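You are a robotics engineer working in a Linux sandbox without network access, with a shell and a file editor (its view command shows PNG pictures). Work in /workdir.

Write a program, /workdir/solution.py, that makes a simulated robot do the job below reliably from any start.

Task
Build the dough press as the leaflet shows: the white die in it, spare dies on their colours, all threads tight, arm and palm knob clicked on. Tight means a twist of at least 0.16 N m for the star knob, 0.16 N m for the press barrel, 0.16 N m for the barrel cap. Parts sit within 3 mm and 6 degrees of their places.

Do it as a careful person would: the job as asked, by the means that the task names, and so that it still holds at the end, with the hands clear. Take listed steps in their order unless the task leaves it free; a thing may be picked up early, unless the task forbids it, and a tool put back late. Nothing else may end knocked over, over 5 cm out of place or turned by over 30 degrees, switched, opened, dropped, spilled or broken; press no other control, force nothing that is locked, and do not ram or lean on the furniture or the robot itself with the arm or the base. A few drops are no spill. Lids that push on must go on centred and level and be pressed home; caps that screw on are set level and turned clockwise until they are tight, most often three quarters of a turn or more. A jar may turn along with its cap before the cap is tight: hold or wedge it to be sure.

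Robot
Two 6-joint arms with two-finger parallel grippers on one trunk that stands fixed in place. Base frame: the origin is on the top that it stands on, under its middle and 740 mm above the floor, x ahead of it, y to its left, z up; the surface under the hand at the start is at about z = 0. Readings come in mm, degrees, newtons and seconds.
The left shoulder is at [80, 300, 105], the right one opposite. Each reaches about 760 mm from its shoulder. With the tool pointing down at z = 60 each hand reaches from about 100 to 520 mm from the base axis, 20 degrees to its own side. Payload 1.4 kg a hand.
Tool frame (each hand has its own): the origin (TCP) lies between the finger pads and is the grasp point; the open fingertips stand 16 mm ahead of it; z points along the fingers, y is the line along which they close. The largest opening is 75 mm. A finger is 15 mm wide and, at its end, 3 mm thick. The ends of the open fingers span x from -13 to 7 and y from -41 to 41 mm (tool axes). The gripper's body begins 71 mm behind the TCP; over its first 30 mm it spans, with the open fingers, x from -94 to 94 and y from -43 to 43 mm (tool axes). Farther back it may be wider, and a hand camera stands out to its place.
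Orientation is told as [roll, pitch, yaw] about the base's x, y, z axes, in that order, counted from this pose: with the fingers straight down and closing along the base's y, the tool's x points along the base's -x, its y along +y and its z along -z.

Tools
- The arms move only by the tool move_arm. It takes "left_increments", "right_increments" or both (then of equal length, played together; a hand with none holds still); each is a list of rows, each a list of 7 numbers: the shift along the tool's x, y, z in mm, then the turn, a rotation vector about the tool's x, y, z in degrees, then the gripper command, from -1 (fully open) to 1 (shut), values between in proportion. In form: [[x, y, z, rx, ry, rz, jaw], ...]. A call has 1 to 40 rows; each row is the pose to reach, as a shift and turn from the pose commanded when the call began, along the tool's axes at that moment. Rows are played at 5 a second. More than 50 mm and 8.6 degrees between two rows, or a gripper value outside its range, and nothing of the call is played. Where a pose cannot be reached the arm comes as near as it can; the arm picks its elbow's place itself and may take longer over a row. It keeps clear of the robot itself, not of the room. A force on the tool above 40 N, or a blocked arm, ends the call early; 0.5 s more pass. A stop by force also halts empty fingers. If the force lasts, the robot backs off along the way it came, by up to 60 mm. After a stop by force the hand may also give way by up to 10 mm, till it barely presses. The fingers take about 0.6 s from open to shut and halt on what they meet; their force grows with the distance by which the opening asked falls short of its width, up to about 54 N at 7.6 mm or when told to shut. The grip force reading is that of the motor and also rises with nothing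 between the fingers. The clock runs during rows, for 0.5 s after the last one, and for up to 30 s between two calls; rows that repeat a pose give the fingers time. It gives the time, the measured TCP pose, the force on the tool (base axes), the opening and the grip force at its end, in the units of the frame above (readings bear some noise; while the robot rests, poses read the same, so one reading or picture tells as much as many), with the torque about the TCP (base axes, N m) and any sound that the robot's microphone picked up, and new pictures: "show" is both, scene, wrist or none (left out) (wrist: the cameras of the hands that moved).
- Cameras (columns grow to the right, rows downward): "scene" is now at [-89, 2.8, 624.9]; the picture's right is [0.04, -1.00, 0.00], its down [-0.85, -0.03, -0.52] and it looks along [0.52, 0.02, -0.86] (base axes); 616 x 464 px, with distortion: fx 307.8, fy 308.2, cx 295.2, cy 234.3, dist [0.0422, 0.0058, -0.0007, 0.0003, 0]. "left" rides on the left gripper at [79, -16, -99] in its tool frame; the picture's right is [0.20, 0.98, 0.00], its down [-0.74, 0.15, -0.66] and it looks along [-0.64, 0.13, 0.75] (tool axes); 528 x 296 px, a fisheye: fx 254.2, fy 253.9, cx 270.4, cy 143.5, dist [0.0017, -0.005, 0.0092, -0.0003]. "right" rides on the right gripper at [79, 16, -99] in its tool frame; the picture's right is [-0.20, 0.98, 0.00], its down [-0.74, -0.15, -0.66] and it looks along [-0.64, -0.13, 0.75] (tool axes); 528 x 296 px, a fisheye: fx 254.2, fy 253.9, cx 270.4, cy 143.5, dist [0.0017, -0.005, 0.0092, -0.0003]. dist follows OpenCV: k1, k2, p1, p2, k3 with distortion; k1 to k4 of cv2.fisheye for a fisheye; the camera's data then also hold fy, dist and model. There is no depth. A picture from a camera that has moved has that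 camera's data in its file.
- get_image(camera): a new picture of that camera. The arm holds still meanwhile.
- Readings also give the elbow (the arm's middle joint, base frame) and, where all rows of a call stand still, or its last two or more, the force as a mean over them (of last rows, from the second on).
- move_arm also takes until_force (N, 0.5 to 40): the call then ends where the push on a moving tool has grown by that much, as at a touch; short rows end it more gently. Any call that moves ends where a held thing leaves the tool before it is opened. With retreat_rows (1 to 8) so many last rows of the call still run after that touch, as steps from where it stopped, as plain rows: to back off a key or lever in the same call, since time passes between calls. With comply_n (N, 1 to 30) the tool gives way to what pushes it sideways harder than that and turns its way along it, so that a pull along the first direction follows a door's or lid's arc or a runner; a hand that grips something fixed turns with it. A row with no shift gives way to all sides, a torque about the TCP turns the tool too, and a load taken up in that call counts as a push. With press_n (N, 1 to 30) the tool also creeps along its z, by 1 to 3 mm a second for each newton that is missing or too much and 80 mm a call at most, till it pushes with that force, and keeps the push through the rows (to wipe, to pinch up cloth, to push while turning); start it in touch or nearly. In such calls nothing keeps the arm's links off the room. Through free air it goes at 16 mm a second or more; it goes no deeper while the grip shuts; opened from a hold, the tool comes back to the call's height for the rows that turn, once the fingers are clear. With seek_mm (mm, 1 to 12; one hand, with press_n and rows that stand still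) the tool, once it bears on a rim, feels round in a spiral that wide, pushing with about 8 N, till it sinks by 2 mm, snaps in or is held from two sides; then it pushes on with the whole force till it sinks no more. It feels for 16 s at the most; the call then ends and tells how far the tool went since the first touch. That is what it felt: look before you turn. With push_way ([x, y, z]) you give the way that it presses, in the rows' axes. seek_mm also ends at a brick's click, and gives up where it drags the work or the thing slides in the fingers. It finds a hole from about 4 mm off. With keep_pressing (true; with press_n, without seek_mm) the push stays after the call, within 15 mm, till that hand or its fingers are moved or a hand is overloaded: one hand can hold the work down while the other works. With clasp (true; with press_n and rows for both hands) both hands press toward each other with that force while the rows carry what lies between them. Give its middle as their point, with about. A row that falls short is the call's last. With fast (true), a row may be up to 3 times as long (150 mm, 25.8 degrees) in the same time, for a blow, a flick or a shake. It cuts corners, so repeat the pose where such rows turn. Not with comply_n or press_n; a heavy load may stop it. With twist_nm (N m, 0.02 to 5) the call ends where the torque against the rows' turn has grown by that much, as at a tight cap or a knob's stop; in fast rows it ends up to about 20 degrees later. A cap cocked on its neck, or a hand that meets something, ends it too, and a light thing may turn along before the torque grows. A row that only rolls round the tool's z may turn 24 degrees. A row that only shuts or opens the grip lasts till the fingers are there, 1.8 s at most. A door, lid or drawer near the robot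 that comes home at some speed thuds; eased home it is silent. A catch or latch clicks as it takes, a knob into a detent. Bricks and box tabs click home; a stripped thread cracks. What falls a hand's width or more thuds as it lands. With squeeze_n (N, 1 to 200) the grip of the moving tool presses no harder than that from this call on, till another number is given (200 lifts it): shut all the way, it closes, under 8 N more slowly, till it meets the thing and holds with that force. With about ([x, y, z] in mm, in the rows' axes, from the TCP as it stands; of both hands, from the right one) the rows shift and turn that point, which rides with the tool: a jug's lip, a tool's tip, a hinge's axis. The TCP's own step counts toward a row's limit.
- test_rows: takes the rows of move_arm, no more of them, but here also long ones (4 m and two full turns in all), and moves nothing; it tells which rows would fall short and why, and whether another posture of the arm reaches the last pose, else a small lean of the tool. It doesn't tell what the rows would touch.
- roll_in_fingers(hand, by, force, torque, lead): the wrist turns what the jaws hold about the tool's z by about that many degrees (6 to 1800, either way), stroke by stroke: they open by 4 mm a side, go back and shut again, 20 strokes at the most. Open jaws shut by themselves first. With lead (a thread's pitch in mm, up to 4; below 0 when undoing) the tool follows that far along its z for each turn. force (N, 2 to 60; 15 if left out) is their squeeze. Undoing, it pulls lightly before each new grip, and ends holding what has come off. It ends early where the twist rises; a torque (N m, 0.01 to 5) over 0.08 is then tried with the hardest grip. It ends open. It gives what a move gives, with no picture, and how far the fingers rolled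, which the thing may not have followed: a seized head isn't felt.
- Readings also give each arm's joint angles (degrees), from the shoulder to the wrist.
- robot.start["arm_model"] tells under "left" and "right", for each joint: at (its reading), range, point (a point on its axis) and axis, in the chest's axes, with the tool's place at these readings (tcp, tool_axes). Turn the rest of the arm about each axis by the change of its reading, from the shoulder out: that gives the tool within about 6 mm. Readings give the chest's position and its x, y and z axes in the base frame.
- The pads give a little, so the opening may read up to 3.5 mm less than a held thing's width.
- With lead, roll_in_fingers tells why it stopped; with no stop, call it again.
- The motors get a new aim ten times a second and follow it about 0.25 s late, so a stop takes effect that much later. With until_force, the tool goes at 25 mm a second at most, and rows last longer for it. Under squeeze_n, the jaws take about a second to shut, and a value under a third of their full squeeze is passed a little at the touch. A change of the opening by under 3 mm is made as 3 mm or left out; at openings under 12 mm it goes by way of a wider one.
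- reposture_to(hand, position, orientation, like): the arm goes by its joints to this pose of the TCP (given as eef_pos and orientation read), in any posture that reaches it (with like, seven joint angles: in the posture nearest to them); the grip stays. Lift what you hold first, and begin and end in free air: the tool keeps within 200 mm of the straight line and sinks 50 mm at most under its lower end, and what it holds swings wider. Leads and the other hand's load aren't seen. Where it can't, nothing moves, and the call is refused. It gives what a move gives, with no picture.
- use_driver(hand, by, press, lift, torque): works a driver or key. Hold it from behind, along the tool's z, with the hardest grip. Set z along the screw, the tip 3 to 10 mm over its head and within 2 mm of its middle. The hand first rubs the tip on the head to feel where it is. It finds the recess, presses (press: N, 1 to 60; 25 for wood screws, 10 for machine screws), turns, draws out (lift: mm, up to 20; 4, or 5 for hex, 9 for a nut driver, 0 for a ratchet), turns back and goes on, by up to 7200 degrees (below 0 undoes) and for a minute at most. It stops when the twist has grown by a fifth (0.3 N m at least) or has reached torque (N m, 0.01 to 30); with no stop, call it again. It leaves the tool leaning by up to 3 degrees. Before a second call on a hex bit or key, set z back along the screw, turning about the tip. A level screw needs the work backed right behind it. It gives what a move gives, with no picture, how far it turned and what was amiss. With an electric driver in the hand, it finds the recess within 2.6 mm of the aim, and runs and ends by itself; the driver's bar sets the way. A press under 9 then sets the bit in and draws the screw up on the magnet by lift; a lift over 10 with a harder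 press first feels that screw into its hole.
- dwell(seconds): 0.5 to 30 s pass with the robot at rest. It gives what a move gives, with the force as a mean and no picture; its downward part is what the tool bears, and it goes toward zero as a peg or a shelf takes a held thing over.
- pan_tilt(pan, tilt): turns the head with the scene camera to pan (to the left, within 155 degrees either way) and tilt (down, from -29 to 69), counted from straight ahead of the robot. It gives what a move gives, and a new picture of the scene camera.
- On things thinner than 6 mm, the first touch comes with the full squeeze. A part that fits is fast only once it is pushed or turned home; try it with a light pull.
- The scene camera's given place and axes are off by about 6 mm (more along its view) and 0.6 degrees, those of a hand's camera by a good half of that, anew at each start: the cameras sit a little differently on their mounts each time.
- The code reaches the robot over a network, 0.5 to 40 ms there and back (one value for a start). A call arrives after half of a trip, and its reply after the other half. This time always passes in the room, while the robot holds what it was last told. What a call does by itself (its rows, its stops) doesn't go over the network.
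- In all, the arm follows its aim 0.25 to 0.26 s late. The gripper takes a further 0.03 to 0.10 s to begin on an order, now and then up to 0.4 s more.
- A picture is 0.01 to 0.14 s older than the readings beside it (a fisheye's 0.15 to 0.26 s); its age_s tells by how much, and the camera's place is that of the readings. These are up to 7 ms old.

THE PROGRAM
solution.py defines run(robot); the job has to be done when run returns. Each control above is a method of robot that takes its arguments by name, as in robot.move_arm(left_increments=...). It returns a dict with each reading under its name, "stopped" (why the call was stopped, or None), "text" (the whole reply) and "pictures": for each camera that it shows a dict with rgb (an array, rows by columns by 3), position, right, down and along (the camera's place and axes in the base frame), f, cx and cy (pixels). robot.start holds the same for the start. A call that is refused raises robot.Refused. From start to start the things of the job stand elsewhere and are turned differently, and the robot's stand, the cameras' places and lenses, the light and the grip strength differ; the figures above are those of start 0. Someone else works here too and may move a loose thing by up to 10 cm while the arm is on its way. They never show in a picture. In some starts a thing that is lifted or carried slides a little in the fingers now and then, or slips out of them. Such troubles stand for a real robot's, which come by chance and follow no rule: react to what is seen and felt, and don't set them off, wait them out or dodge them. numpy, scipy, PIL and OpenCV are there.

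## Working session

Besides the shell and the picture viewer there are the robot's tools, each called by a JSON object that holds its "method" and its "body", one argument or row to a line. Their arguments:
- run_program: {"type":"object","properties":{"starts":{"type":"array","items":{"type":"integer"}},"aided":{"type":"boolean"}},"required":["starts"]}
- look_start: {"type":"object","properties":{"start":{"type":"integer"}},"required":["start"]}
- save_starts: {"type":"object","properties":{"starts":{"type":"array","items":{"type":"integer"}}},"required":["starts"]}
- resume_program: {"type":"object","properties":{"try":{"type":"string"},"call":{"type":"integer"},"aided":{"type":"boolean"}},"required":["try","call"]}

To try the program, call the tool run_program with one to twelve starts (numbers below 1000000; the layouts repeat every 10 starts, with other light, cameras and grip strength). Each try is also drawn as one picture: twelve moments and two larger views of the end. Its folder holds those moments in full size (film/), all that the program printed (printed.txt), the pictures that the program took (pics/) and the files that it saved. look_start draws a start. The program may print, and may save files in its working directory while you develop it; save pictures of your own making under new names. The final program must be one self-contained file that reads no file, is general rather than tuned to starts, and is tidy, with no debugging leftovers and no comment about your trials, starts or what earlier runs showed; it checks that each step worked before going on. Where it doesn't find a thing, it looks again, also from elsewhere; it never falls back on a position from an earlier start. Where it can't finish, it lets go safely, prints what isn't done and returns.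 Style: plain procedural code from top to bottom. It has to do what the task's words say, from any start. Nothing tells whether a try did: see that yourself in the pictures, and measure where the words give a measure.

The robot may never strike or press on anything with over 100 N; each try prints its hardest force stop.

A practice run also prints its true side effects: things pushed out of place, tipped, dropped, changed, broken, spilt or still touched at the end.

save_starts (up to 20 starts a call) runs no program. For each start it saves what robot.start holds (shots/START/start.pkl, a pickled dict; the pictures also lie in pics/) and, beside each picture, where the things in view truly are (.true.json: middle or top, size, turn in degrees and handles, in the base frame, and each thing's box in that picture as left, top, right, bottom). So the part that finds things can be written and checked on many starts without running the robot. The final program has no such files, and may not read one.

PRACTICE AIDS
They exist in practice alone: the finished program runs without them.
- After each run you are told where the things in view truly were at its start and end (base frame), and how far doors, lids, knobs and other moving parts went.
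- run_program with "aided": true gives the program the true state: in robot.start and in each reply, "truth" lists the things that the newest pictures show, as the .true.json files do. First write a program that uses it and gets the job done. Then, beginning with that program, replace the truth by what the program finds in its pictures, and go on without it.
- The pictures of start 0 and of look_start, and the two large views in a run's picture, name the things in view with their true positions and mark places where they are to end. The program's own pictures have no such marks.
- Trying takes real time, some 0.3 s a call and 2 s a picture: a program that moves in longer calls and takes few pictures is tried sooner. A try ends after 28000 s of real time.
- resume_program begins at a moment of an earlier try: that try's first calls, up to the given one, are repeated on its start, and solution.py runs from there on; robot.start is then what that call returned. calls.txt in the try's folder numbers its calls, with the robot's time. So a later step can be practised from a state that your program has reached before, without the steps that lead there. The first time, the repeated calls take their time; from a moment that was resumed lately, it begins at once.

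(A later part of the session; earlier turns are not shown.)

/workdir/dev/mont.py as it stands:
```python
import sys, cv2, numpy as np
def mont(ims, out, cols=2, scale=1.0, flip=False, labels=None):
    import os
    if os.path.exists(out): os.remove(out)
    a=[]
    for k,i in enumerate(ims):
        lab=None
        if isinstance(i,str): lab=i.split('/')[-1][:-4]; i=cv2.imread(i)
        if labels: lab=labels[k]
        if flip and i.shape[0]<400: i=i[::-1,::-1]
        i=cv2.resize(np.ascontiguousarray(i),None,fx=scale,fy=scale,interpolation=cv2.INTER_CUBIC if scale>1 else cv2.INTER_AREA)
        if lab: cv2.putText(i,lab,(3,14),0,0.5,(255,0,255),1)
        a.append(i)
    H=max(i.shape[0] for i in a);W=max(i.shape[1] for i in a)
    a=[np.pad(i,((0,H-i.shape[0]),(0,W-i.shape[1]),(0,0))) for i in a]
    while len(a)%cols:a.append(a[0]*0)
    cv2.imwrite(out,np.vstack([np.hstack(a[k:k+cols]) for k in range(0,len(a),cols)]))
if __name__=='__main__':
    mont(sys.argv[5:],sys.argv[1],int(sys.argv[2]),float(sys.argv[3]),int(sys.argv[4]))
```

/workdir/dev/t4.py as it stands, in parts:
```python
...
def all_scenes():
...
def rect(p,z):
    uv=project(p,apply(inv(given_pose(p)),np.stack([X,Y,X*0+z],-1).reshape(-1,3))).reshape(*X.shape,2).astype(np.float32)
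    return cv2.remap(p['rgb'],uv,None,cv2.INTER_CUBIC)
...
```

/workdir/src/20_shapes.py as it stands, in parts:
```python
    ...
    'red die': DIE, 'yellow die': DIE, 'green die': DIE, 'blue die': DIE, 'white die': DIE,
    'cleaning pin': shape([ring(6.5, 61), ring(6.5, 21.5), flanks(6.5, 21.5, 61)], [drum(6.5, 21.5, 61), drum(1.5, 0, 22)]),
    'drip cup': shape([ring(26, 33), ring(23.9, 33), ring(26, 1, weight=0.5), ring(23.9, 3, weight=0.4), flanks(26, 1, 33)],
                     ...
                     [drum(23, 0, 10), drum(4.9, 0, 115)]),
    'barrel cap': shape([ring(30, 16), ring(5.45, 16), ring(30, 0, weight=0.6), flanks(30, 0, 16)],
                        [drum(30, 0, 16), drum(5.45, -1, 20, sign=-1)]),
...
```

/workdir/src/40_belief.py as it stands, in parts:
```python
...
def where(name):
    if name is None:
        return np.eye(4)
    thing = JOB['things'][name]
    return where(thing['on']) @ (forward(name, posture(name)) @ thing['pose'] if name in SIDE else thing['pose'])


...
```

```bash
cd /workdir && cat src/30_vision.py src/40_belief.py dev/lib.py
```

```text
# ---------------------------------------------------------------- matching shapes with pictures
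# Here a pose T is that of a shape in the camera's frame, and its uncertainty that of a twist in the shape's own frame.

def project(picture, points):
    k = picture['dist']
    if picture['model'] == 'fisheye':
        r = np.maximum(np.hypot(points[..., 0], points[..., 1]), 1e-9)
        a = np.arctan2(r, points[..., 2])
        scale = a * (1 + a ** 2 * (k[0] + a ** 2 * (k[1] + a ** 2 * (k[2] + a ** 2 * k[3])))) / r
        x, y = points[..., 0] * scale, points[..., 1] * scale
    else:
        depth = np.maximum(points[..., 2], 1e-3)
        x, y = points[..., 0] / depth, points[..., 1] / depth
        r = np.minimum(x * x + y * y, 9.0)
        scale = 1 + r * (k[0] + r * (k[1] + r * k[4]))
        x, y = x * scale + 2 * k[2] * x * y + k[3] * (r + 2 * x * x), y * scale + 2 * k[3] * x * y + k[2] * (r + 2 * y * y)
    return np.stack([picture['f'] * x + picture['cx'], picture['fy'] * y + picture['cy']], -1)


def in_frame(picture, pixels):
    height, width = picture['rgb'].shape[:2]
    inside = ((pixels > 4) & (pixels < (width - 5, height - 5))).all(-1)
    if picture['model'] == 'fisheye':
        inside &= norm(pixels - (picture['cx'], picture['cy']), axis=-1) < 1.03 * picture['f']
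    return inside


def edge_points(form, T):
    """The shape's edge points, those on roundings moved to the outline as the camera sees it."""
    points, ways, radius = form['edges'][:, :3], form['edges'][:, 3:6], form['edges'][:, 6:7]
    sight = inv(T)[:3, 3] - points
    sight -= ways * (sight * ways).sum(1, keepdims=True)
    c = np.clip(radius / (norm(sight, axis=1, keepdims=True) + 1e-9), -1, 1)
    return points + radius * (unit(sight) * c + np.cross(ways, unit(sight)) * np.sqrt(1 - c * c))


def unhidden(points, others):
    """Which points (in the camera's frame) none of the other shapes hides."""
    free = np.ones(len(points), bool)
    for form, T, grown in others:
        middle = apply(T, form['middle'][None])[0]
        near = np.flatnonzero(free & (norm(np.cross(unit(points), middle), axis=1) < form['size'] + grown))
        if len(near):
            free[near] = ~blocked(form['solids'], apply(inv(T), points[near]), inv(T)[:3, 3], grown)
    return free


def visible(picture, form, T, others):
    points = apply(T, edge_points(form, T))
    index = np.flatnonzero(in_frame(picture, project(picture, points)) & (points[:, 2] > 10))
    return index[unhidden(points[index], [(form, T, -0.15)] + others)]


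def edge_normals(picture, form, T, index):
    points = edge_points(form, T)[index]
    pixels = project(picture, apply(T, points))
    way = unit(project(picture, apply(T, points + 0.2 * form['edges'][index, 3:6])) - pixels)
    return points, pixels, np.c_[-way[:, 1], way[:, 0]]


def prepare(picture):
    """Adds to a picture its brightness and colour channels and the strength of its edges in eight directions."""
    smooth = cv2.GaussianBlur(picture['rgb'].astype(np.float32), (0, 0), 0.6)
    channels = smooth @ np.array([[0.33, 0.34, 0.33], [1, -1, 0], [0.5, 0.5, -1]], np.float32).T
    level = cv2.GaussianBlur(channels[..., 0], (0, 0), 2.5) + 25
    gx, gy = (cv2.Sobel(channels, -1, k, 1 - k, scale=1 / 8) / level[..., None] for k in (1, 0))
    even, odd = (gx * gx - gy * gy).sum(-1), 2 * (gx * gy).sum(-1)
    power = np.hypot(even, odd) + 1e-9
    ridges = [power / (power + FAINT ** 2) * (0.5 + 0.5 * (even * np.cos(a) + odd * np.sin(a)) / power) ** 4
              for a in np.arange(8, dtype=np.float32) * np.pi / 4]
    return {**picture, 'smooth': smooth, 'channels': channels, 'level': level, 'ridges': {0: np.array(ridges)}}


def ridge_maps(picture, width):
    if width not in picture['ridges']:
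        disc = cv2.getStructuringElement(cv2.MORPH_ELLIPSE, (int(width) | 1,) * 2)
        maps = np.array([cv2.GaussianBlur(cv2.dilate(m, disc), (0, 0), 0.7 * width) for m in picture['ridges'][0]])
        picture['ridges'][width] = maps - 0.6 * maps.mean(0)
    return picture['ridges'][width]


def search(picture, form, T, cov, others, count):
    """The poses around T whose edges fall best on the picture's, by random search from coarse to fine."""
    index = visible(picture, form, T, others)
    if len(index) < 12:
        return []
    index = index[::max(1, len(index) // 90)]
    points, pixels, normals = edge_normals(picture, form, T, index)
    facing = np.round(angle(normals[:, 1], normals[:, 0]) / 22.5).astype(int) % 8
    weights = form['edges'][index, 7] / form['edges'][index, 7].sum()
    root = np.linalg.cholesky(cov + 1e-8 * np.eye(6))
    random = np.random.default_rng(0)

    def seen_at(draws):
        return project(picture, apply(T @ twist(draws @ root.T), points))

    def merit(draws, width):
        at = np.clip(np.round(seen_at(draws)), 0, np.array(picture['level'].shape[::-1]) - 1).astype(int)
        return ridge_maps(picture, width)[facing, at[..., 1], at[..., 0]] @ weights - 0.002 * (draws ** 2).sum(1)

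    draws = random.normal(size=(count, 6))
    wander = np.sqrt(((seen_at(draws[:40]) - pixels) ** 2).sum(-1).mean()) + 1e-6
    widths = [w for w in (6, 4, 2.5, 1.5, 1) if w <= max(1.5, wander / 2.5)]
    draws = draws[np.argsort(-merit(draws, widths[0]))[:12]]
    for width in widths:
        for _ in range(3):
            steps = random.normal(size=(len(draws), 20, 6)) * random.uniform(0.3, 1.3, (len(draws), 20, 1))
            steps[:, 0] = 0
            tries = draws[:, None] + steps * min(0.7, 1.3 * width / wander)
            merits = merit(tries.reshape(-1, 6), width).reshape(len(draws), -1)
            draws = tries[np.arange(len(draws)), merits.argmax(1)]
        draws = draws[np.argsort(-merits.max(1))[:max(3, len(draws) * 2 // 3)]]
    return list(T @ twist(draws[:2] @ root.T))


FAINT = 0.04
ACROSS = np.arange(-6, 6.01, 0.5)


def nearest_edges(picture, pixels, normals, reach):
    """For each pixel, how far along its normal the picture has an edge, and how clear that is."""
    profiles = 0
    for k in (-1, 0, 1):
        at = (pixels + k * normals[:, ::-1] * (1, -1))[:, None] + normals[:, None] * ACROSS[:, None]
        profiles += cv2.remap(picture['channels'], at.astype(np.float32), None, cv2.INTER_CUBIC, borderMode=cv2.BORDER_REPLICATE)
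    level = cv2.remap(picture['level'], pixels[:, None].astype(np.float32), None, cv2.INTER_LINEAR, borderMode=cv2.BORDER_REPLICATE)
    slope = norm(profiles[:, 2:] - profiles[:, :-2], axis=-1) / (3 * level)
    before, here, after = slope[:, :-2], slope[:, 1:-1], slope[:, 2:]
    peak = (here >= before) & (here > after)
    offset = ACROSS[2:-2] + 0.25 * peak * (before - after) / np.minimum(before - 2 * here + after, -1e-6)
    clear = peak * here ** 2 / (here ** 2 + FAINT ** 2)
    best = np.arange(len(pixels)), (clear * np.sqrt(here) * np.exp(-0.5 * (offset / reach) ** 2)).argmax(1)
    return offset[best], clear[best]


def refine(picture, form, T, expected, cov, others):
    """Draws the shape's edges on to the picture's; gives the pose, how well it matches and what it tells."""
    prior = inv(cov + 1e-8 * np.eye(6))
    for k, reach in enumerate((2.5, 2.0, 1.5, 1.2, 1.0, 0.8, 0.8)):
        if k in (0, 3):
            index = visible(picture, form, T, others)
            if len(index) < 12:
                return None
        points, pixels, normals = edge_normals(picture, form, T, index)
        offset, clear = nearest_edges(picture, pixels, normals, reach)
        slopes = np.stack([((project(picture, apply(T, points + 0.01 * e)) - pixels) * normals).sum(1) * 100 for e in np.eye(3)], 1)
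        slopes = np.c_[slopes, np.radians(np.cross(points, slopes))]
        weights = form['edges'][index, 7]
        trusted = slopes.T * (weights * clear / (1 + (offset / (0.7 * reach)) ** 2) ** 2 / 0.5)
        information, pull = trusted @ slopes, trusted @ offset
        away = untwist(inv(expected) @ T)
        step = np.linalg.solve(information + prior, pull - prior @ away)
        T = T @ twist(step)
    hits = clear * np.exp(-0.5 * (offset / 0.8) ** 2)
    return {'pose': T, 'information': information, 'pull': pull - information @ step, 'match': hits @ weights / weights.sum(),
            'amount': weights.sum(), 'strain': away @ prior @ away, 'pixels': pixels, 'hits': hits}


def fit(picture, form, T, cov, others, count=800):
    fits = [refine(picture, form, start, T, cov, others) for start in search(picture, form, T, cov, others, count) + [T]]
    return max(filter(None, fits), key=lambda f: f['match'] * f['amount'] ** 0.3 * (1 - 0.004 * f['strain']), default=None)


# ---------------------------------------------------------------- what is known
# One Kalman filter holds the arms' errors and the poses of cameras and things. Each pose is given in the frame of
# what the thing is on (None: the table), and has six rows of the covariance.

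BENDS = np.array([0, 0, 0, 0, 0, 0, 0, 0.8, 0.8, 3, 4, 0, -0.22, -0.04, -0.03, -0.04, -0.14, -0.12])
BEND_DOUBT = np.array([2, 1.5, 1.5, 2, 2, 2.5, 0, 1, 1, 2, 2, 0, 0.05, 0.03, 0.03, 0.04, 0.04, 0.04])
WOBBLE = spread(0.5, 0.18)
MOUNT = spread((2.5, 2.5, 4.5), 0.35)


def new_rows(cov):
    """Adds rows to the filter and returns their slice."""
    n = len(JOB['cov'])
    JOB['cov'] = np.pad(JOB['cov'], (0, len(cov)))
    JOB['cov'][n:, n:] = cov
    return slice(n, n + len(cov))


def believe(name, pose, cov, on=None):
    """Sets where a thing is, and forgets what was known of it."""
    rows = JOB['things'][name]['rows'] if name in JOB['things'] else new_rows(cov)
    JOB['cov'][rows] = JOB['cov'][:, rows] = 0
    JOB['cov'][rows, rows] = cov
    JOB['things'][name] = {'pose': pose, 'on': on, 'rows': rows}


def doubt(name, cov):
    rows = JOB['things'][name]['rows']
    JOB['cov'][rows, rows] += cov


def read_pose(hand):
    reading = JOB['reading']
    roll, pitch, yaw = reading[hand + '_orientation']
    return shift(*reading[hand + '_eef_pos']) @ turn('z', yaw) @ turn('y', pitch) @ turn('x', roll) @ DOWN


def given_pose(picture):
    T = shift(*picture['position'])
    left, _, right = np.linalg.svd(np.array([picture['right'], picture['down'], picture['along']]).T)
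    T[:3, :3] = left @ right
    return T


def bend_terms(hand, q, strain):
    """What a joint's true angle differs from its motor's by: an offset, sag under the hand's weight, and play."""
    return np.c_[np.eye(6), np.diag(joint_twists(hand, q)[1]), np.diag(np.tanh(np.broadcast_to(strain, 6) / 0.4))]


def posture(hand):
    """The true joint angles."""
    arm = JOB[hand]
    return arm['motors'] + bend_terms(hand, arm['motors'], arm['command'] - arm['motors']) @ arm['bends']


def locate(name):
    """A thing's pose, and the twist by which each row of the filter moves it."""
    if name is None:
        return np.eye(4), np.zeros((6, len(JOB['cov'])))
    thing = JOB['things'][name]
    T, slopes = locate(thing['on'])
    if name in SIDE:
        arm, q = JOB[name], posture(name)
        slopes[:, arm['rows']] = adjoint(T) @ joint_twists(name, q)[0] @ bend_terms(name, q, arm['command'] - arm['motors'])
        T = T @ forward(name, q)
    T = T @ thing['pose']
    slopes[:, thing['rows']] += adjoint(T)
    return T, slopes


def where(name):
    if name is None:
        return np.eye(4)
    thing = JOB['things'][name]
    return where(thing['on']) @ (forward(name, posture(name)) @ thing['pose'] if name in SIDE else thing['pose'])


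def relative(name, to):
    """A thing's pose in another's frame, the slopes of that pose, and its uncertainty."""
    (T, slopes), (base, base_slopes) = locate(name), locate(to)
    slopes = adjoint(inv(T)) @ (slopes - base_slopes)
    return inv(base) @ T, slopes, slopes @ JOB['cov'] @ slopes.T


def learn(name, to, measured, information, pull=np.zeros(6)):
    """Takes in a measurement of a thing's pose in another's frame."""
    change = np.zeros(len(JOB['cov']))
    for _ in range(2):
        T, slopes, cov = relative(name, to)
        gain = JOB['cov'] @ slopes.T @ inv(np.eye(6) + information @ cov)
        step = gain @ (information @ (untwist(inv(T) @ measured) + slopes @ change) + pull) - change
        change += step
        for thing in JOB['things'].values():
            thing['pose'] = thing['pose'] @ twist(step[thing['rows']])
        for hand in SIDE:
            JOB[hand]['bends'] = JOB[hand]['bends'] + step[JOB[hand]['rows']]
    cov = JOB['cov'] - gain @ information @ slopes @ JOB['cov']
    JOB['cov'] = (cov + cov.T) / 2


def learn_fit(name, camera, found, coarseness=1.0):
    """Takes in a fit, allowing for what the shapes and pictures are off by."""
    T, middle = found['pose'], form_of(name)['middle']
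    far = norm(apply(T, middle[None])) / 150
    carry = adjoint(shift(*middle))
    floor = carry @ spread(0.15 * far * coarseness, 0.15 * coarseness) @ carry.T
    sight = np.r_[unit(middle - inv(T)[:3, 3]), 0, 0, 0]
    soften = inv(np.eye(6) + found['information'] @ (floor + np.outer(sight, sight) * (0.6 * far * coarseness) ** 2))
    learn(name, camera, T, soften @ found['information'], soften @ found['pull'])


def fade_wobble(hand):
    """The part of the tool's error that no term explains holds only near the posture in which it was seen."""
    arm, tool = JOB[hand], JOB['things'][hand]
    keep = 0.97 * np.exp(-norm(arm['motors'] - arm['seen at']) / 30)
    arm['seen at'] = arm['motors']
    tool['pose'] = twist(keep * untwist(tool['pose']))
    JOB['cov'][tool['rows']] *= keep
    JOB['cov'][:, tool['rows']] *= keep
    doubt(hand, (1 - keep ** 2) * WOBBLE)


def form_of(name):
    return hand_shape(JOB['reading'][name + '_opening']) if name in SIDE else SHAPES[name]


def known_things():
    return [name for name in SHAPES if name in JOB['things']]


def covers(camera, but):
    """The shapes that may hide a thing from a camera."""
    view = inv(where(camera))
    return [(form_of(name), view @ where(name), 1.5 if name in SIDE else -0.3)
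            for name in known_things() + list(SIDE) if name != but and 'board' not in name]


def start_belief():
    JOB.update(cov=np.zeros((0, 0)), things={})
    for hand in SIDE:
        motors = inverse(hand, read_pose(hand))
        JOB[hand] = {'motors': motors, 'command': motors, 'seen at': motors, 'bends': BENDS, 'sag': np.zeros(6),
                     'rows': new_rows(np.diag(BEND_DOUBT ** 2)), 'opening': 75.0, 'adrift': True}
        foot = adjoint(shift(60, 300 * SIDE[hand]))
        believe(hand + ' foot', np.eye(4), foot @ spread((1, 1, 2), (0.6, 0.6, 0)) @ foot.T)
        believe(hand, np.eye(4), WOBBLE, hand + ' foot')
        believe(hand + ' camera', inv(read_pose(hand)) @ given_pose(JOB['reading']['pictures'][hand]), MOUNT, hand)
    believe('head', np.eye(4), spread(0, 0))
    believe('scene camera', np.eye(4), spread((5, 5, 9), 0.6), 'head')


import glob,pickle,sys,time,json,os
for _f in sorted(glob.glob('/workdir/src/*.py')): exec(compile(open(_f).read(),_f,'exec'))
from mont import mont
np.set_printoptions(precision=2,suppress=True,linewidth=200)
TRUE={'dough press stand':'stand','dough press leaflet':'leaflet','die board':'left board','press parts board':'right board','steel drip cup':'drip cup','press plunger':'plunger','press barrel':'barrel',**{c+' press die':c+' die' for c in('red','yellow','green','blue','white')}}
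def truths(r): return {TRUE.get(t['name'],t['name']):t for t in r.get('truth',[])}
def true_pose(n,t):
    R=turn('z',t['yaw']+(90 if n=='leaflet' else 0));c=t['centre']
    if n in('stand','leaflet','left board','right board'): return shift(c[0],c[1],0)@R
    return shift(*c)@R@shift(-53.5*(n=='press arm'),0,-t['size'][2]/2)
def load(run):
    L=pickle.load(open(glob.glob(f'/workdir/runs/{run}*/log.pkl')[0],'rb'));out=[];last=None
    for k,l in enumerate(L):
        r=l[2]
        if 'left_eef_pos' in r:last=r
        for c,p in r.get('pictures',{}).items(): out.append(dict(p,cam=c,r=last,k=k+1,truth=truths(r)))
    return out
def draw(pic,fits,k=2,flip=True):
    im=cv2.resize(np.ascontiguousarray(pic['rgb'][...,::-1]),None,fx=k,fy=k,interpolation=cv2.INTER_CUBIC)
    for f in filter(None,fits):
        for u,g in zip(f['pixels'],f['hits']):
            x,y=np.round((u+.5)*k-.5).astype(int)
            if x>=0 and y>=0: im[max(y-(k>2),0):y+1,max(x-(k>2),0):x+1]=(0,255,0) if g>.4 else (255,0,255)
    return im[::-1,::-1].copy() if pic['model']=='fisheye' and flip else im
def crop(pic,f,out=200,k=4,pad=8):
    im=draw(pic,[f],k,False);u=(f['pixels']+.5)*k;c=(u.max(0)+u.min(0))/2;w=int((u.max(0)-u.min(0)).max()+2*pad*k)
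    im=cv2.resize(cv2.getRectSubPix(im,(w,w),tuple(map(float,c))),(out,out),interpolation=cv2.INTER_AREA)
    return im[::-1,::-1].copy() if pic['model']=='fisheye' else im
SURVEY=['006_start20']+[f'007_start2{k}' for k in range(1,6)]+[f'008_start2{k}' for k in range(6,10)]
```

```bash
cd /workdir && cat solution.py; cat dev/t4.py dev/t5.py dev/mont.py; ls start0 start0/pics runs/006_start20 runs/006_start20/pics
```

```text
import time, pickle
import numpy as np
import cv2
from scipy.spatial.transform import Rotation as Rot
from scipy.optimize import least_squares

DOWN = np.diag([-1.0, 1.0, -1.0])
S = {}

def rot(axis, deg):
    a = np.asarray(axis, float)
    return cv2.Rodrigues(a / np.linalg.norm(a) * np.radians(deg))[0]

def pose(p, R):
    T = np.eye(4); T[:3, :3] = R; T[:3, 3] = p
    return T

def rpy(r, p, y):
    return Rot.from_euler('xyz', [r, p, y], degrees=True).as_matrix() @ DOWN

def to_rpy(R):
    return Rot.from_matrix(R @ DOWN).as_euler('xyz', degrees=True)

def read_pose(r, h):
    return pose(r[h + '_eef_pos'], rpy(*r[h + '_orientation']))

def rows_to(A, B, jaw, step=30, turn=7):
    d = A[:3, :3].T @ (B[:3, 3] - A[:3, 3])
    w = Rot.from_matrix(A[:3, :3].T @ B[:3, :3]).as_rotvec(degrees=True)
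    n = int(max(1, np.ceil(np.linalg.norm(d) / step), np.ceil(np.linalg.norm(w) / turn)))
    return [[*map(float, d * k / n), *map(float, w * k / n), jaw] for k in range(1, n + 1)]

def init(robot):
    S['robot'] = robot; S['r'] = robot.start; S['log'] = []
    S['jaw'] = {'left': -1.0, 'right': -1.0}

def call(name, **kw):
    t = time.time()
    r = getattr(S['robot'], name)(**kw)
    S['log'].append((name, kw, r, time.time() - t))
    if 'left_eef_pos' in r: S['r'] = r
    return r

def go(h, p, R, show='none', step=30, turn=7, hold=0, **kw):
    rows = rows_to(read_pose(S['r'], h), pose(p, R), S['jaw'][h], step, turn)
    rows += [rows[-1]] * hold
    r = call('move_arm', **{h + '_increments': rows}, show=show, **kw)
    print(h, 'want', np.round(p, 1), np.round(to_rpy(R), 1), 'got', r[h + '_eef_pos'], r[h + '_orientation'], r[h + '_joint angles'], 'F', r[h + '_wrist_force'], r['stopped'])
    return r

def dump():
    pickle.dump(S['log'], open('log.pkl', 'wb'))

SIDE = {'left': 1.0, 'right': -1.0}
LIMITS = np.array([[-148, 173], [-88, 118], [2, 175], [-88, 88], [2, 178], [-118, 118]], float)
UPPER, FORE, FORE_UP, WRIST, HAND, OFFSET = 264.0, 245.0, 60.0, 74.0, 166.1, 44.3

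def rx(a): c, s = np.cos(np.radians(a)), np.sin(np.radians(a)); return np.array([[1, 0, 0], [0, c, -s], [0, s, c]])
def ry(a): c, s = np.cos(np.radians(a)), np.sin(np.radians(a)); return np.array([[c, 0, s], [0, 1, 0], [-s, 0, c]])
def rz(a): c, s = np.cos(np.radians(a)), np.sin(np.radians(a)); return np.array([[c, -s, 0], [s, c, 0], [0, 0, 1]])

def joints(r, h):
    return np.delete(np.array(r[h + '_joint angles'], float), 2)

def fk(h, q, full=False):
    s = SIDE[h]
    R1 = rz(-s * q[0]); p1 = np.array([60, 300 * s, 105.0]); p2 = p1 + R1 @ [20, 0, 0]
    R2 = R1 @ ry(q[1]); p3 = p2 + R2 @ [0, 0, UPPER]
    R3 = R2 @ ry(q[2]); p4 = p3 + R3 @ [-FORE_UP, 0, FORE]
    R4 = R3 @ ry(q[3]); p5 = p4 + R4 @ [0, 0, WRIST]
    R5 = R4 @ rx(-s * (q[4] - 90))
    R6 = R5 @ rz(-s * q[5])
    T = pose(p5 + R6 @ [OFFSET, 0, HAND], R6)
    if full:
        return T, np.array([p1, p2, p3, p4, p5, p5]), np.array([[0, 0, -s], R1[:, 1], R1[:, 1], R1[:, 1], -s * R4[:, 0], -s * R5[:, 2]])
    return T

def ik(h, T):
    s = SIDE[h]; R = T[:3, :3]
    p5 = T[:3, 3] - R @ [OFFSET, 0, HAND] - [60, 300 * s, 105]
    a = np.degrees(np.arctan2(p5[1], p5[0]))
    L = rz(-a) @ R
    b = -np.degrees(np.arcsin(np.clip(L[1, 2], -1, 1)))
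    pitch = np.degrees(np.arctan2(L[0, 2], L[2, 2])) % 360
    M = (ry(pitch) @ rx(b)).T @ L
    w = rz(-a) @ p5 - [20, 0, 0] - ry(pitch) @ [0, 0, WRIST]
    d = np.hypot(w[0], w[2]); F = np.hypot(FORE, FORE_UP)
    c = (d * d - UPPER ** 2 - F * F) / (2 * UPPER * F)
    if abs(c) > 1: return None
    e = np.arccos(c)
    q2 = np.degrees(np.arctan2(w[0], w[2]) - np.arctan2(F * np.sin(e), UPPER + F * c))
    q3 = np.degrees(e + np.arctan2(FORE_UP, FORE))
    return np.array([-s * a, q2, q3, pitch - q2 - q3, 90 - s * b, -s * np.degrees(np.arctan2(M[1, 0], M[0, 0]))])

def margin(h, T):
    q = ik(h, T)
    return -99.0 if q is None else float(np.minimum(q - LIMITS[:, 0], LIMITS[:, 1] - q).min())

def setcmd(h, p, R):
    r = call('reposture_to', hand=h, position=[float(v) for v in p], orientation=[float(v) for v in to_rpy(R)])
    S.setdefault('cmd', {})[h] = pose(p, R)
    S['log'][-1] += (h, S['cmd'][h])
    return r

def mv(h, p, R, show='none', step=30, turn=7, hold=0, **kw):
    T = pose(p, R)
    if margin(h, T) < 1:
        print('unreachable', h, p, to_rpy(R), ik(h, T)); return None
    rows = rows_to(S['cmd'][h], T, S['jaw'][h], step, turn)
    rows += [rows[-1]] * hold
    r = call('move_arm', **{h + '_increments': rows}, show=show, **kw)
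    S['cmd'][h] = T
    S['log'][-1] += (h, T)
    print(len(S['log']), h[0], np.round(p), np.round(to_rpy(R)), 'err', np.round(read_pose(r, h)[:3, 3] - p, 1), np.round(joints(r, h) - ik(h, T), 1), 'F', r[h + '_wrist_force'], r['stopped'])
    return r
LAG=np.array([.4,.8,.95,.72,.72,.62])
QC={}
def rows_q(h,qs):
    A=np.linalg.inv(fk(h,QC[h]));out=[]
    for q in qs:
        T=A@fk(h,q);out.append([*map(float,T[:3,3]),*map(float,Rot.from_matrix(T[:3,:3]).as_rotvec(degrees=True)),-1.0])
    QC[h]=np.array(qs[-1],float)
    return out
def path(h,q):
    a=QC[h];q=np.array(q,float)
    for n in range(1,40):
        Ts=[fk(h,a+(q-a)*k/n) for k in range(n+1)]
        if all(np.linalg.norm(x[:3,3]-y[:3,3])<48 and Rot.from_matrix(x[:3,:3].T@y[:3,:3]).magnitude()<np.radians(8.3) for x,y in zip(Ts,Ts[1:])):break
    return [a+(q-a)*k/n for k in range(1,n+1)]
def both(ql,qr,hold=3):
    p={'left':path('left',ql),'right':path('right',qr)};n=max(map(len,p.values()))+hold
    return call('move_arm',**{h+'_increments':rows_q(h,v+[v[-1]]*(n-len(v))) for h,v in p.items()})
def play(h,qs):
    r=call('move_arm',**{h+'_increments':rows_q(h,qs)});S['log'][-1]+=(h,fk(h,QC[h]))
    return ik(h,read_pose(r,h))
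def run(robot):
    np.set_printoptions(precision=2,suppress=True,linewidth=200)
    init(robot);t0=time.time()
    for h in SIDE:
        T=pose([380,300*SIDE[h],170],rpy(0,-15,0));setcmd(h,T[:3,3],T[:3,:3]);QC[h]=ik(h,T)
    up=[0,-45,75,60,90,0]
    both(up,up,0)
    call('pan_tilt',pan=25,tilt=58);call('pan_tilt',pan=-25,tilt=62)
    q0=ik('left',pose([250,300,165],rpy(0,0,0)))
    for a,b in ((-40,-20),(-5,10),(30,40),(60,70),(60,105)):
        both([a,*q0[1:]],[b,*q0[1:]])
        if b<100:call('get_image',camera='left')
        call('get_image',camera='right')
    print('survey',time.time()-t0,S['r']['time'],t0)
    if SERVO:
        both([0,*q0[1:]],[0,*q0[1:]])
        h='left';rng=np.random.default_rng(1)
        for mode in ('lag','dither','dither2'):
            for k in range(6):
                T=pose([rng.uniform(280,380),rng.uniform(250,400),rng.uniform(110,140)],rpy(0,rng.uniform(-20,-5),rng.uniform(-30,30)));qd=ik(h,T)
                q=ik(h,read_pose(S['r'],h));E=[];bias=0*q;s=np.sign(qd-q)
                for it in range(5):
                    e=qd-q
                    if mode=='lag':
                        if it==0: qs=path(h,qd+LAG*s)
                        else:
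                            big=abs(e)>0.06;same=np.sign(QC[h]-q)==np.sign(e)
                            qs=[np.where(big,np.where(same,QC[h]+e,qd+0.85*LAG*np.sign(e)),QC[h])]
                        qs+=[qs[-1]]*2
                    else:
                        if it: bias+=0.8*e
                        amp=(1.8,-1.6,1.4,-1.2,1.0,-0.7,0,0) if mode=='dither' else (1.4,1.4,-1.2,-1.2,1.0,1.0,-.8,-.8,0,0)
                        qs=(path(h,qd) if it==0 else [])+[qd+bias+LAG*a*np.array([1,1,-1,1,1,1]) for a in amp]
                    q=play(h,qs);E.append(fk(h,q)[:3,3]-T[:3,3])
                r=call('dwell',seconds=1.5);E.append(read_pose(r,h)[:3,3]-T[:3,3])
                print(mode,' | '.join('%.1f %.1f %.1f'%tuple(x) for x in E))
    dump()
SERVO=False
from lib import *
def all_scenes():
    out=[]
    for run in SURVEY:
        P=[p for p in load(run) if p['cam']=='scene'];T={}
        for p in P:T.update(p['truth'])
        out+=[(run[-2:],p,T) for p in P]
    for s in range(20):
        r=pickle.load(open(f'../shots/{s}/start.pkl','rb'))
        out.append((str(s),r['pictures']['scene'],truths({'truth':json.load(open(f'../shots/{s}/pics/000_scene.true.json'))['things']})))
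    return out
X,Y=np.meshgrid(np.arange(700,-100,-2.),np.arange(780,-520,-2.),indexing='ij')
def rect(p,z):
    uv=project(p,apply(inv(given_pose(p)),np.stack([X,Y,X*0+z],-1).reshape(-1,3))).reshape(*X.shape,2).astype(np.float32)
    return cv2.remap(p['rgb'],uv,None,cv2.INTER_CUBIC)
if __name__=='__main__':
    A=all_scenes()
    mont([rect(p,12)[...,::-1] for n,p,T in A[0:20:2]+A[21:40:9]][:12],'../pics/a.png',3,.9)
from lib import *
ims=[]
for run,at in (('007_start24',(521,532,6)),('007_start25',(514,430,10)),('008_start26',(560,480,6))):
    P=[p for p in load(run) if p['cam']!='right']
    print([(p['k'],[n for n in p['truth'] if n in('white die','green die','drip cup')]) for p in P])
    for p in (P[0],P[2],P[3],P[4]):
        u=project(p,apply(inv(given_pose(p)),np.array([at],float)))[0]
        im=cv2.getRectSubPix(np.ascontiguousarray(p['rgb'][...,::-1]),(130,100),tuple(map(float,u)))
        ims.append(im if p['cam']=='scene' else im[::-1,::-1])
mont(ims,'../pics/a.png',4,3.2)
import sys, cv2, numpy as np
def mont(ims, out, cols=2, scale=1.0, flip=False, labels=None):
    import os
    if os.path.exists(out): os.remove(out)
    a=[]
    for k,i in enumerate(ims):
        lab=None
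        if isinstance(i,str): lab=i.split('/')[-1][:-4]; i=cv2.imread(i)
        if labels: lab=labels[k]
        if flip and i.shape[0]<400: i=i[::-1,::-1]
        i=cv2.resize(np.ascontiguousarray(i),None,fx=scale,fy=scale,interpolation=cv2.INTER_CUBIC if scale>1 else cv2.INTER_AREA)
        if lab: cv2.putText(i,lab,(3,14),0,0.5,(255,0,255),1)
        a.append(i)
    H=max(i.shape[0] for i in a);W=max(i.shape[1] for i in a)
    a=[np.pad(i,((0,H-i.shape[0]),(0,W-i.shape[1]),(0,0))) for i in a]
    while len(a)%cols:a.append(a[0]*0)
    cv2.imwrite(out,np.vstack([np.hstack(a[k:k+cols]) for k in range(0,len(a),cols)]))
if __name__=='__main__':
    mont(sys.argv[5:],sys.argv[1],int(sys.argv[2]),float(sys.argv[3]),int(sys.argv[4]))
runs/006_start20:
calls.txt
film
film.png
log.pkl
pics
printed.txt
solution.py

runs/006_start20/pics:
000_left.json
000_left.png
000_right.json
000_right.png
000_scene.json
000_scene.png
004_scene.json
004_scene.png
005_scene.json
005_scene.png
007_left.json
007_left.png
008_right.json
008_right.png
011_left.json
011_left.png
012_right.json
012_right.png
014_left.json
014_left.png
015_right.json
015_right.png
017_left.json
017_left.png
018_right.json
018_right.png
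021_right.json
021_right.png

start0:
pics

start0/pics:
000_left.json
000_left.png
000_right.json
000_right.png
000_scene.json
000_scene.png
```

View /workdir/start0/pics/000_scene.png

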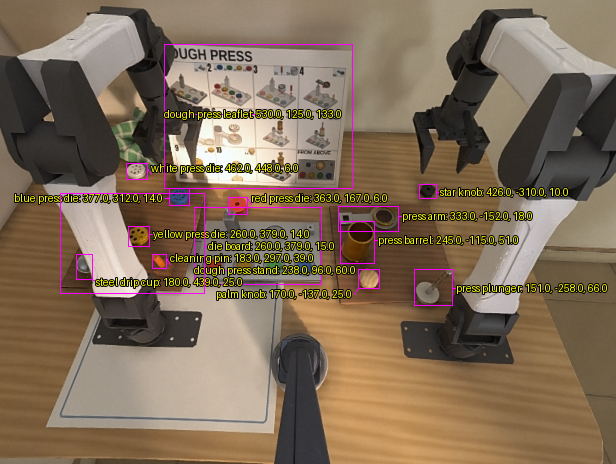

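```bash
cd /workdir/dev && cat > t6.py <<'E'
from t4 import *
A=all_scenes()
ims=[]
for i in range(10):
    a=rect(A[2*i][1],12)[...,::-1];b=rect(A[2*i+1][1],12)[...,::-1]
    m=(Y>100)[...,None]
    ims.append(np.where(m,a,b))
mont(ims[:6],'../pics/a.png',2,1.15,labels=[str(i) for i in range(6)])
mont(ims[6:],'../pics/b.png',2,1.15,labels=[str(i) for i in range(6,10)])
for i in range(10):
    T=A[2*i][2]
    print(i,' '.join('%s(%d,%d,%d|%d t%d)'%(n.replace(' die','').replace('barrel cap','cap').replace('cleaning ','').replace('drip ','').replace('press ','').replace(' knob',''),*t['centre'],t['yaw'],t.get('tilt',0)) for n,t in sorted(T.items()) if 'board' not in n and n!='leaflet'))
E
python3 t6.py
```

```text
0 barrel(245,-115,51|-176 t0) cap(194,-407,8|175 t0) blue(377,312,14|180 t0) pin(183,297,39|-180 t0) cup(180,439,25|-180 t0) green(331,491,14|-66 t0) palm(170,-137,25|-160 t0) plunger(151,-258,66|-74 t0) arm(333,-152,18|-86 t0) red(363,167,6|-2 t0) stand(238,96,60|-88 t0) star(426,-310,10|154 t0) white(462,448,6|-173 t0) yellow(260,379,14|-180 t0)
1 barrel(398,-435,29|-47 t93) cap(159,-403,8|-2 t0) blue(508,375,7|-45 t2) pin(183,297,39|-180 t0) cup(417,588,17|47 t0) green(274,502,14|163 t0) palm(92,-57,17|-101 t0) plunger(368,-33,58|-30 t0) arm(283,-128,18|-13 t0) red(349,378,14|107 t0) stand(233,76,60|-90 t0) star(1,-123,10|173 t0) white(361,187,6|-29 t0) yellow(260,379,14|-180 t0)
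2 barrel(365,-61,37|-166 t93) cap(377,-242,8|-129 t0) blue(357,679,14|100 t0) pin(235,472,39|-179 t0) cup(230,613,25|-179 t0) green(417,593,14|107 t0) palm(427,-135,25|-170 t0) plunger(492,-34,58|-36 t0) arm(434,90,16|89 t5) red(435,426,13|-138 t19) stand(282,236,60|-90 t0) star(195,-32,18|-20 t0) white(414,258,6|117 t0) yellow(311,554,14|-179 t0)
3 barrel(286,-414,29|22 t93) cap(544,-305,8|-142 t0) blue(325,604,6|25 t0) pin(233,297,39|-180 t0) cup(309,470,25|27 t0) green(593,360,7|-98 t1) palm(497,-195,17|1 t0) plunger(222,-165,66|-56 t0) arm(337,-149,18|-67 t0) red(412,139,6|-67 t0) stand(283,92,60|-88 t0) star(198,-239,18|-86 t0) white(513,376,6|-136 t0) yellow(310,379,14|-180 t0)
4 barrel(391,-122,37|73 t93) cap(203,-162,16|148 t0) blue(306,479,14|-99 t0) pin(233,297,39|-180 t0) cup(230,439,25|-180 t0) green(521,532,6|6 t0) palm(500,-193,17|-153 t0) plunger(155,-258,58|-173 t0) arm(480,-382,10|-179 t0) red(453,400,10|170 t12) stand(285,93,60|-94 t0) star(263,-404,10|-126 t0) white(422,181,6|116 t0) yellow(310,379,14|-180 t0)
5 barrel(-8,-152,29|13 t93) cap(346,-414,8|-28 t0) blue(270,605,6|-56 t0) pin(183,297,39|-180 t0) cup(514,406,17|-99 t0) green(371,299,14|-97 t0) palm(265,-374,17|-110 t0) plunger(170,-392,58|-109 t0) arm(336,-250,18|22 t0) red(368,199,6|155 t0) stand(234,90,60|-88 t0) star(207,-289,18|-152 t0) white(299,308,14|-6 t0) yellow(260,379,14|-180 t0)
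6 barrel(461,-370,29|78 t93) cap(384,-246,16|-159 t0) blue(458,578,6|143 t0) pin(233,297,39|-180 t0) cup(221,596,17|-82 t0) green(500,358,6|-180 t0) palm(149,-313,17|-112 t0) plunger(550,-234,58|79 t0) arm(355,-98,18|-3 t0) red(356,276,14|-72 t0) stand(295,87,60|-90 t0) star(424,-5,10|57 t0) yellow(310,379,14|-180 t0)
7 barrel(448,-379,29|121 t93) cap(90,-145,8|-179 t0) blue(369,550,6|-37 t0) pin(183,297,39|180 t0) cup(464,396,17|133 t0) green(298,314,14|-1 t0) palm(157,-317,25|-160 t0) plunger(206,-102,66|-106 t0) arm(355,-142,18|64 t0) red(259,484,14|94 t0) stand(212,98,60|-86 t0) star(247,-309,18|-160 t0) white(340,379,14|180 t0) yellow(260,379,14|180 t0)
8 barrel(298,-143,37|-65 t93) cap(131,-150,13|-69 t9) blue(237,564,6|-79 t0) pin(183,297,39|180 t0) cup(180,439,25|180 t0) green(536,373,7|-10 t2) palm(372,-18,17|97 t0) plunger(302,-404,58|-141 t0) arm(427,-177,16|3 t5) red(413,569,6|-165 t0) stand(225,99,60|-89 t0) star(420,-269,13|124 t29) white(425,395,6|105 t0) yellow(260,379,14|180 t0)
9 barrel(201,-110,36|118 t93) cap(426,-8,8|98 t0) blue(573,349,6|-129 t0) pin(233,297,39|-180 t0) cup(380,534,17|-20 t0) green(395,380,14|148 t0) palm(495,-372,17|77 t0) plunger(205,-330,66|-153 t0) arm(424,-163,18|-84 t0) red(380,262,14|87 t0) stand(295,87,60|-90 t0) star(138,-15,10|-107 t0) white(484,347,6|-8 t0) yellow(310,379,14|-180 t0)
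```

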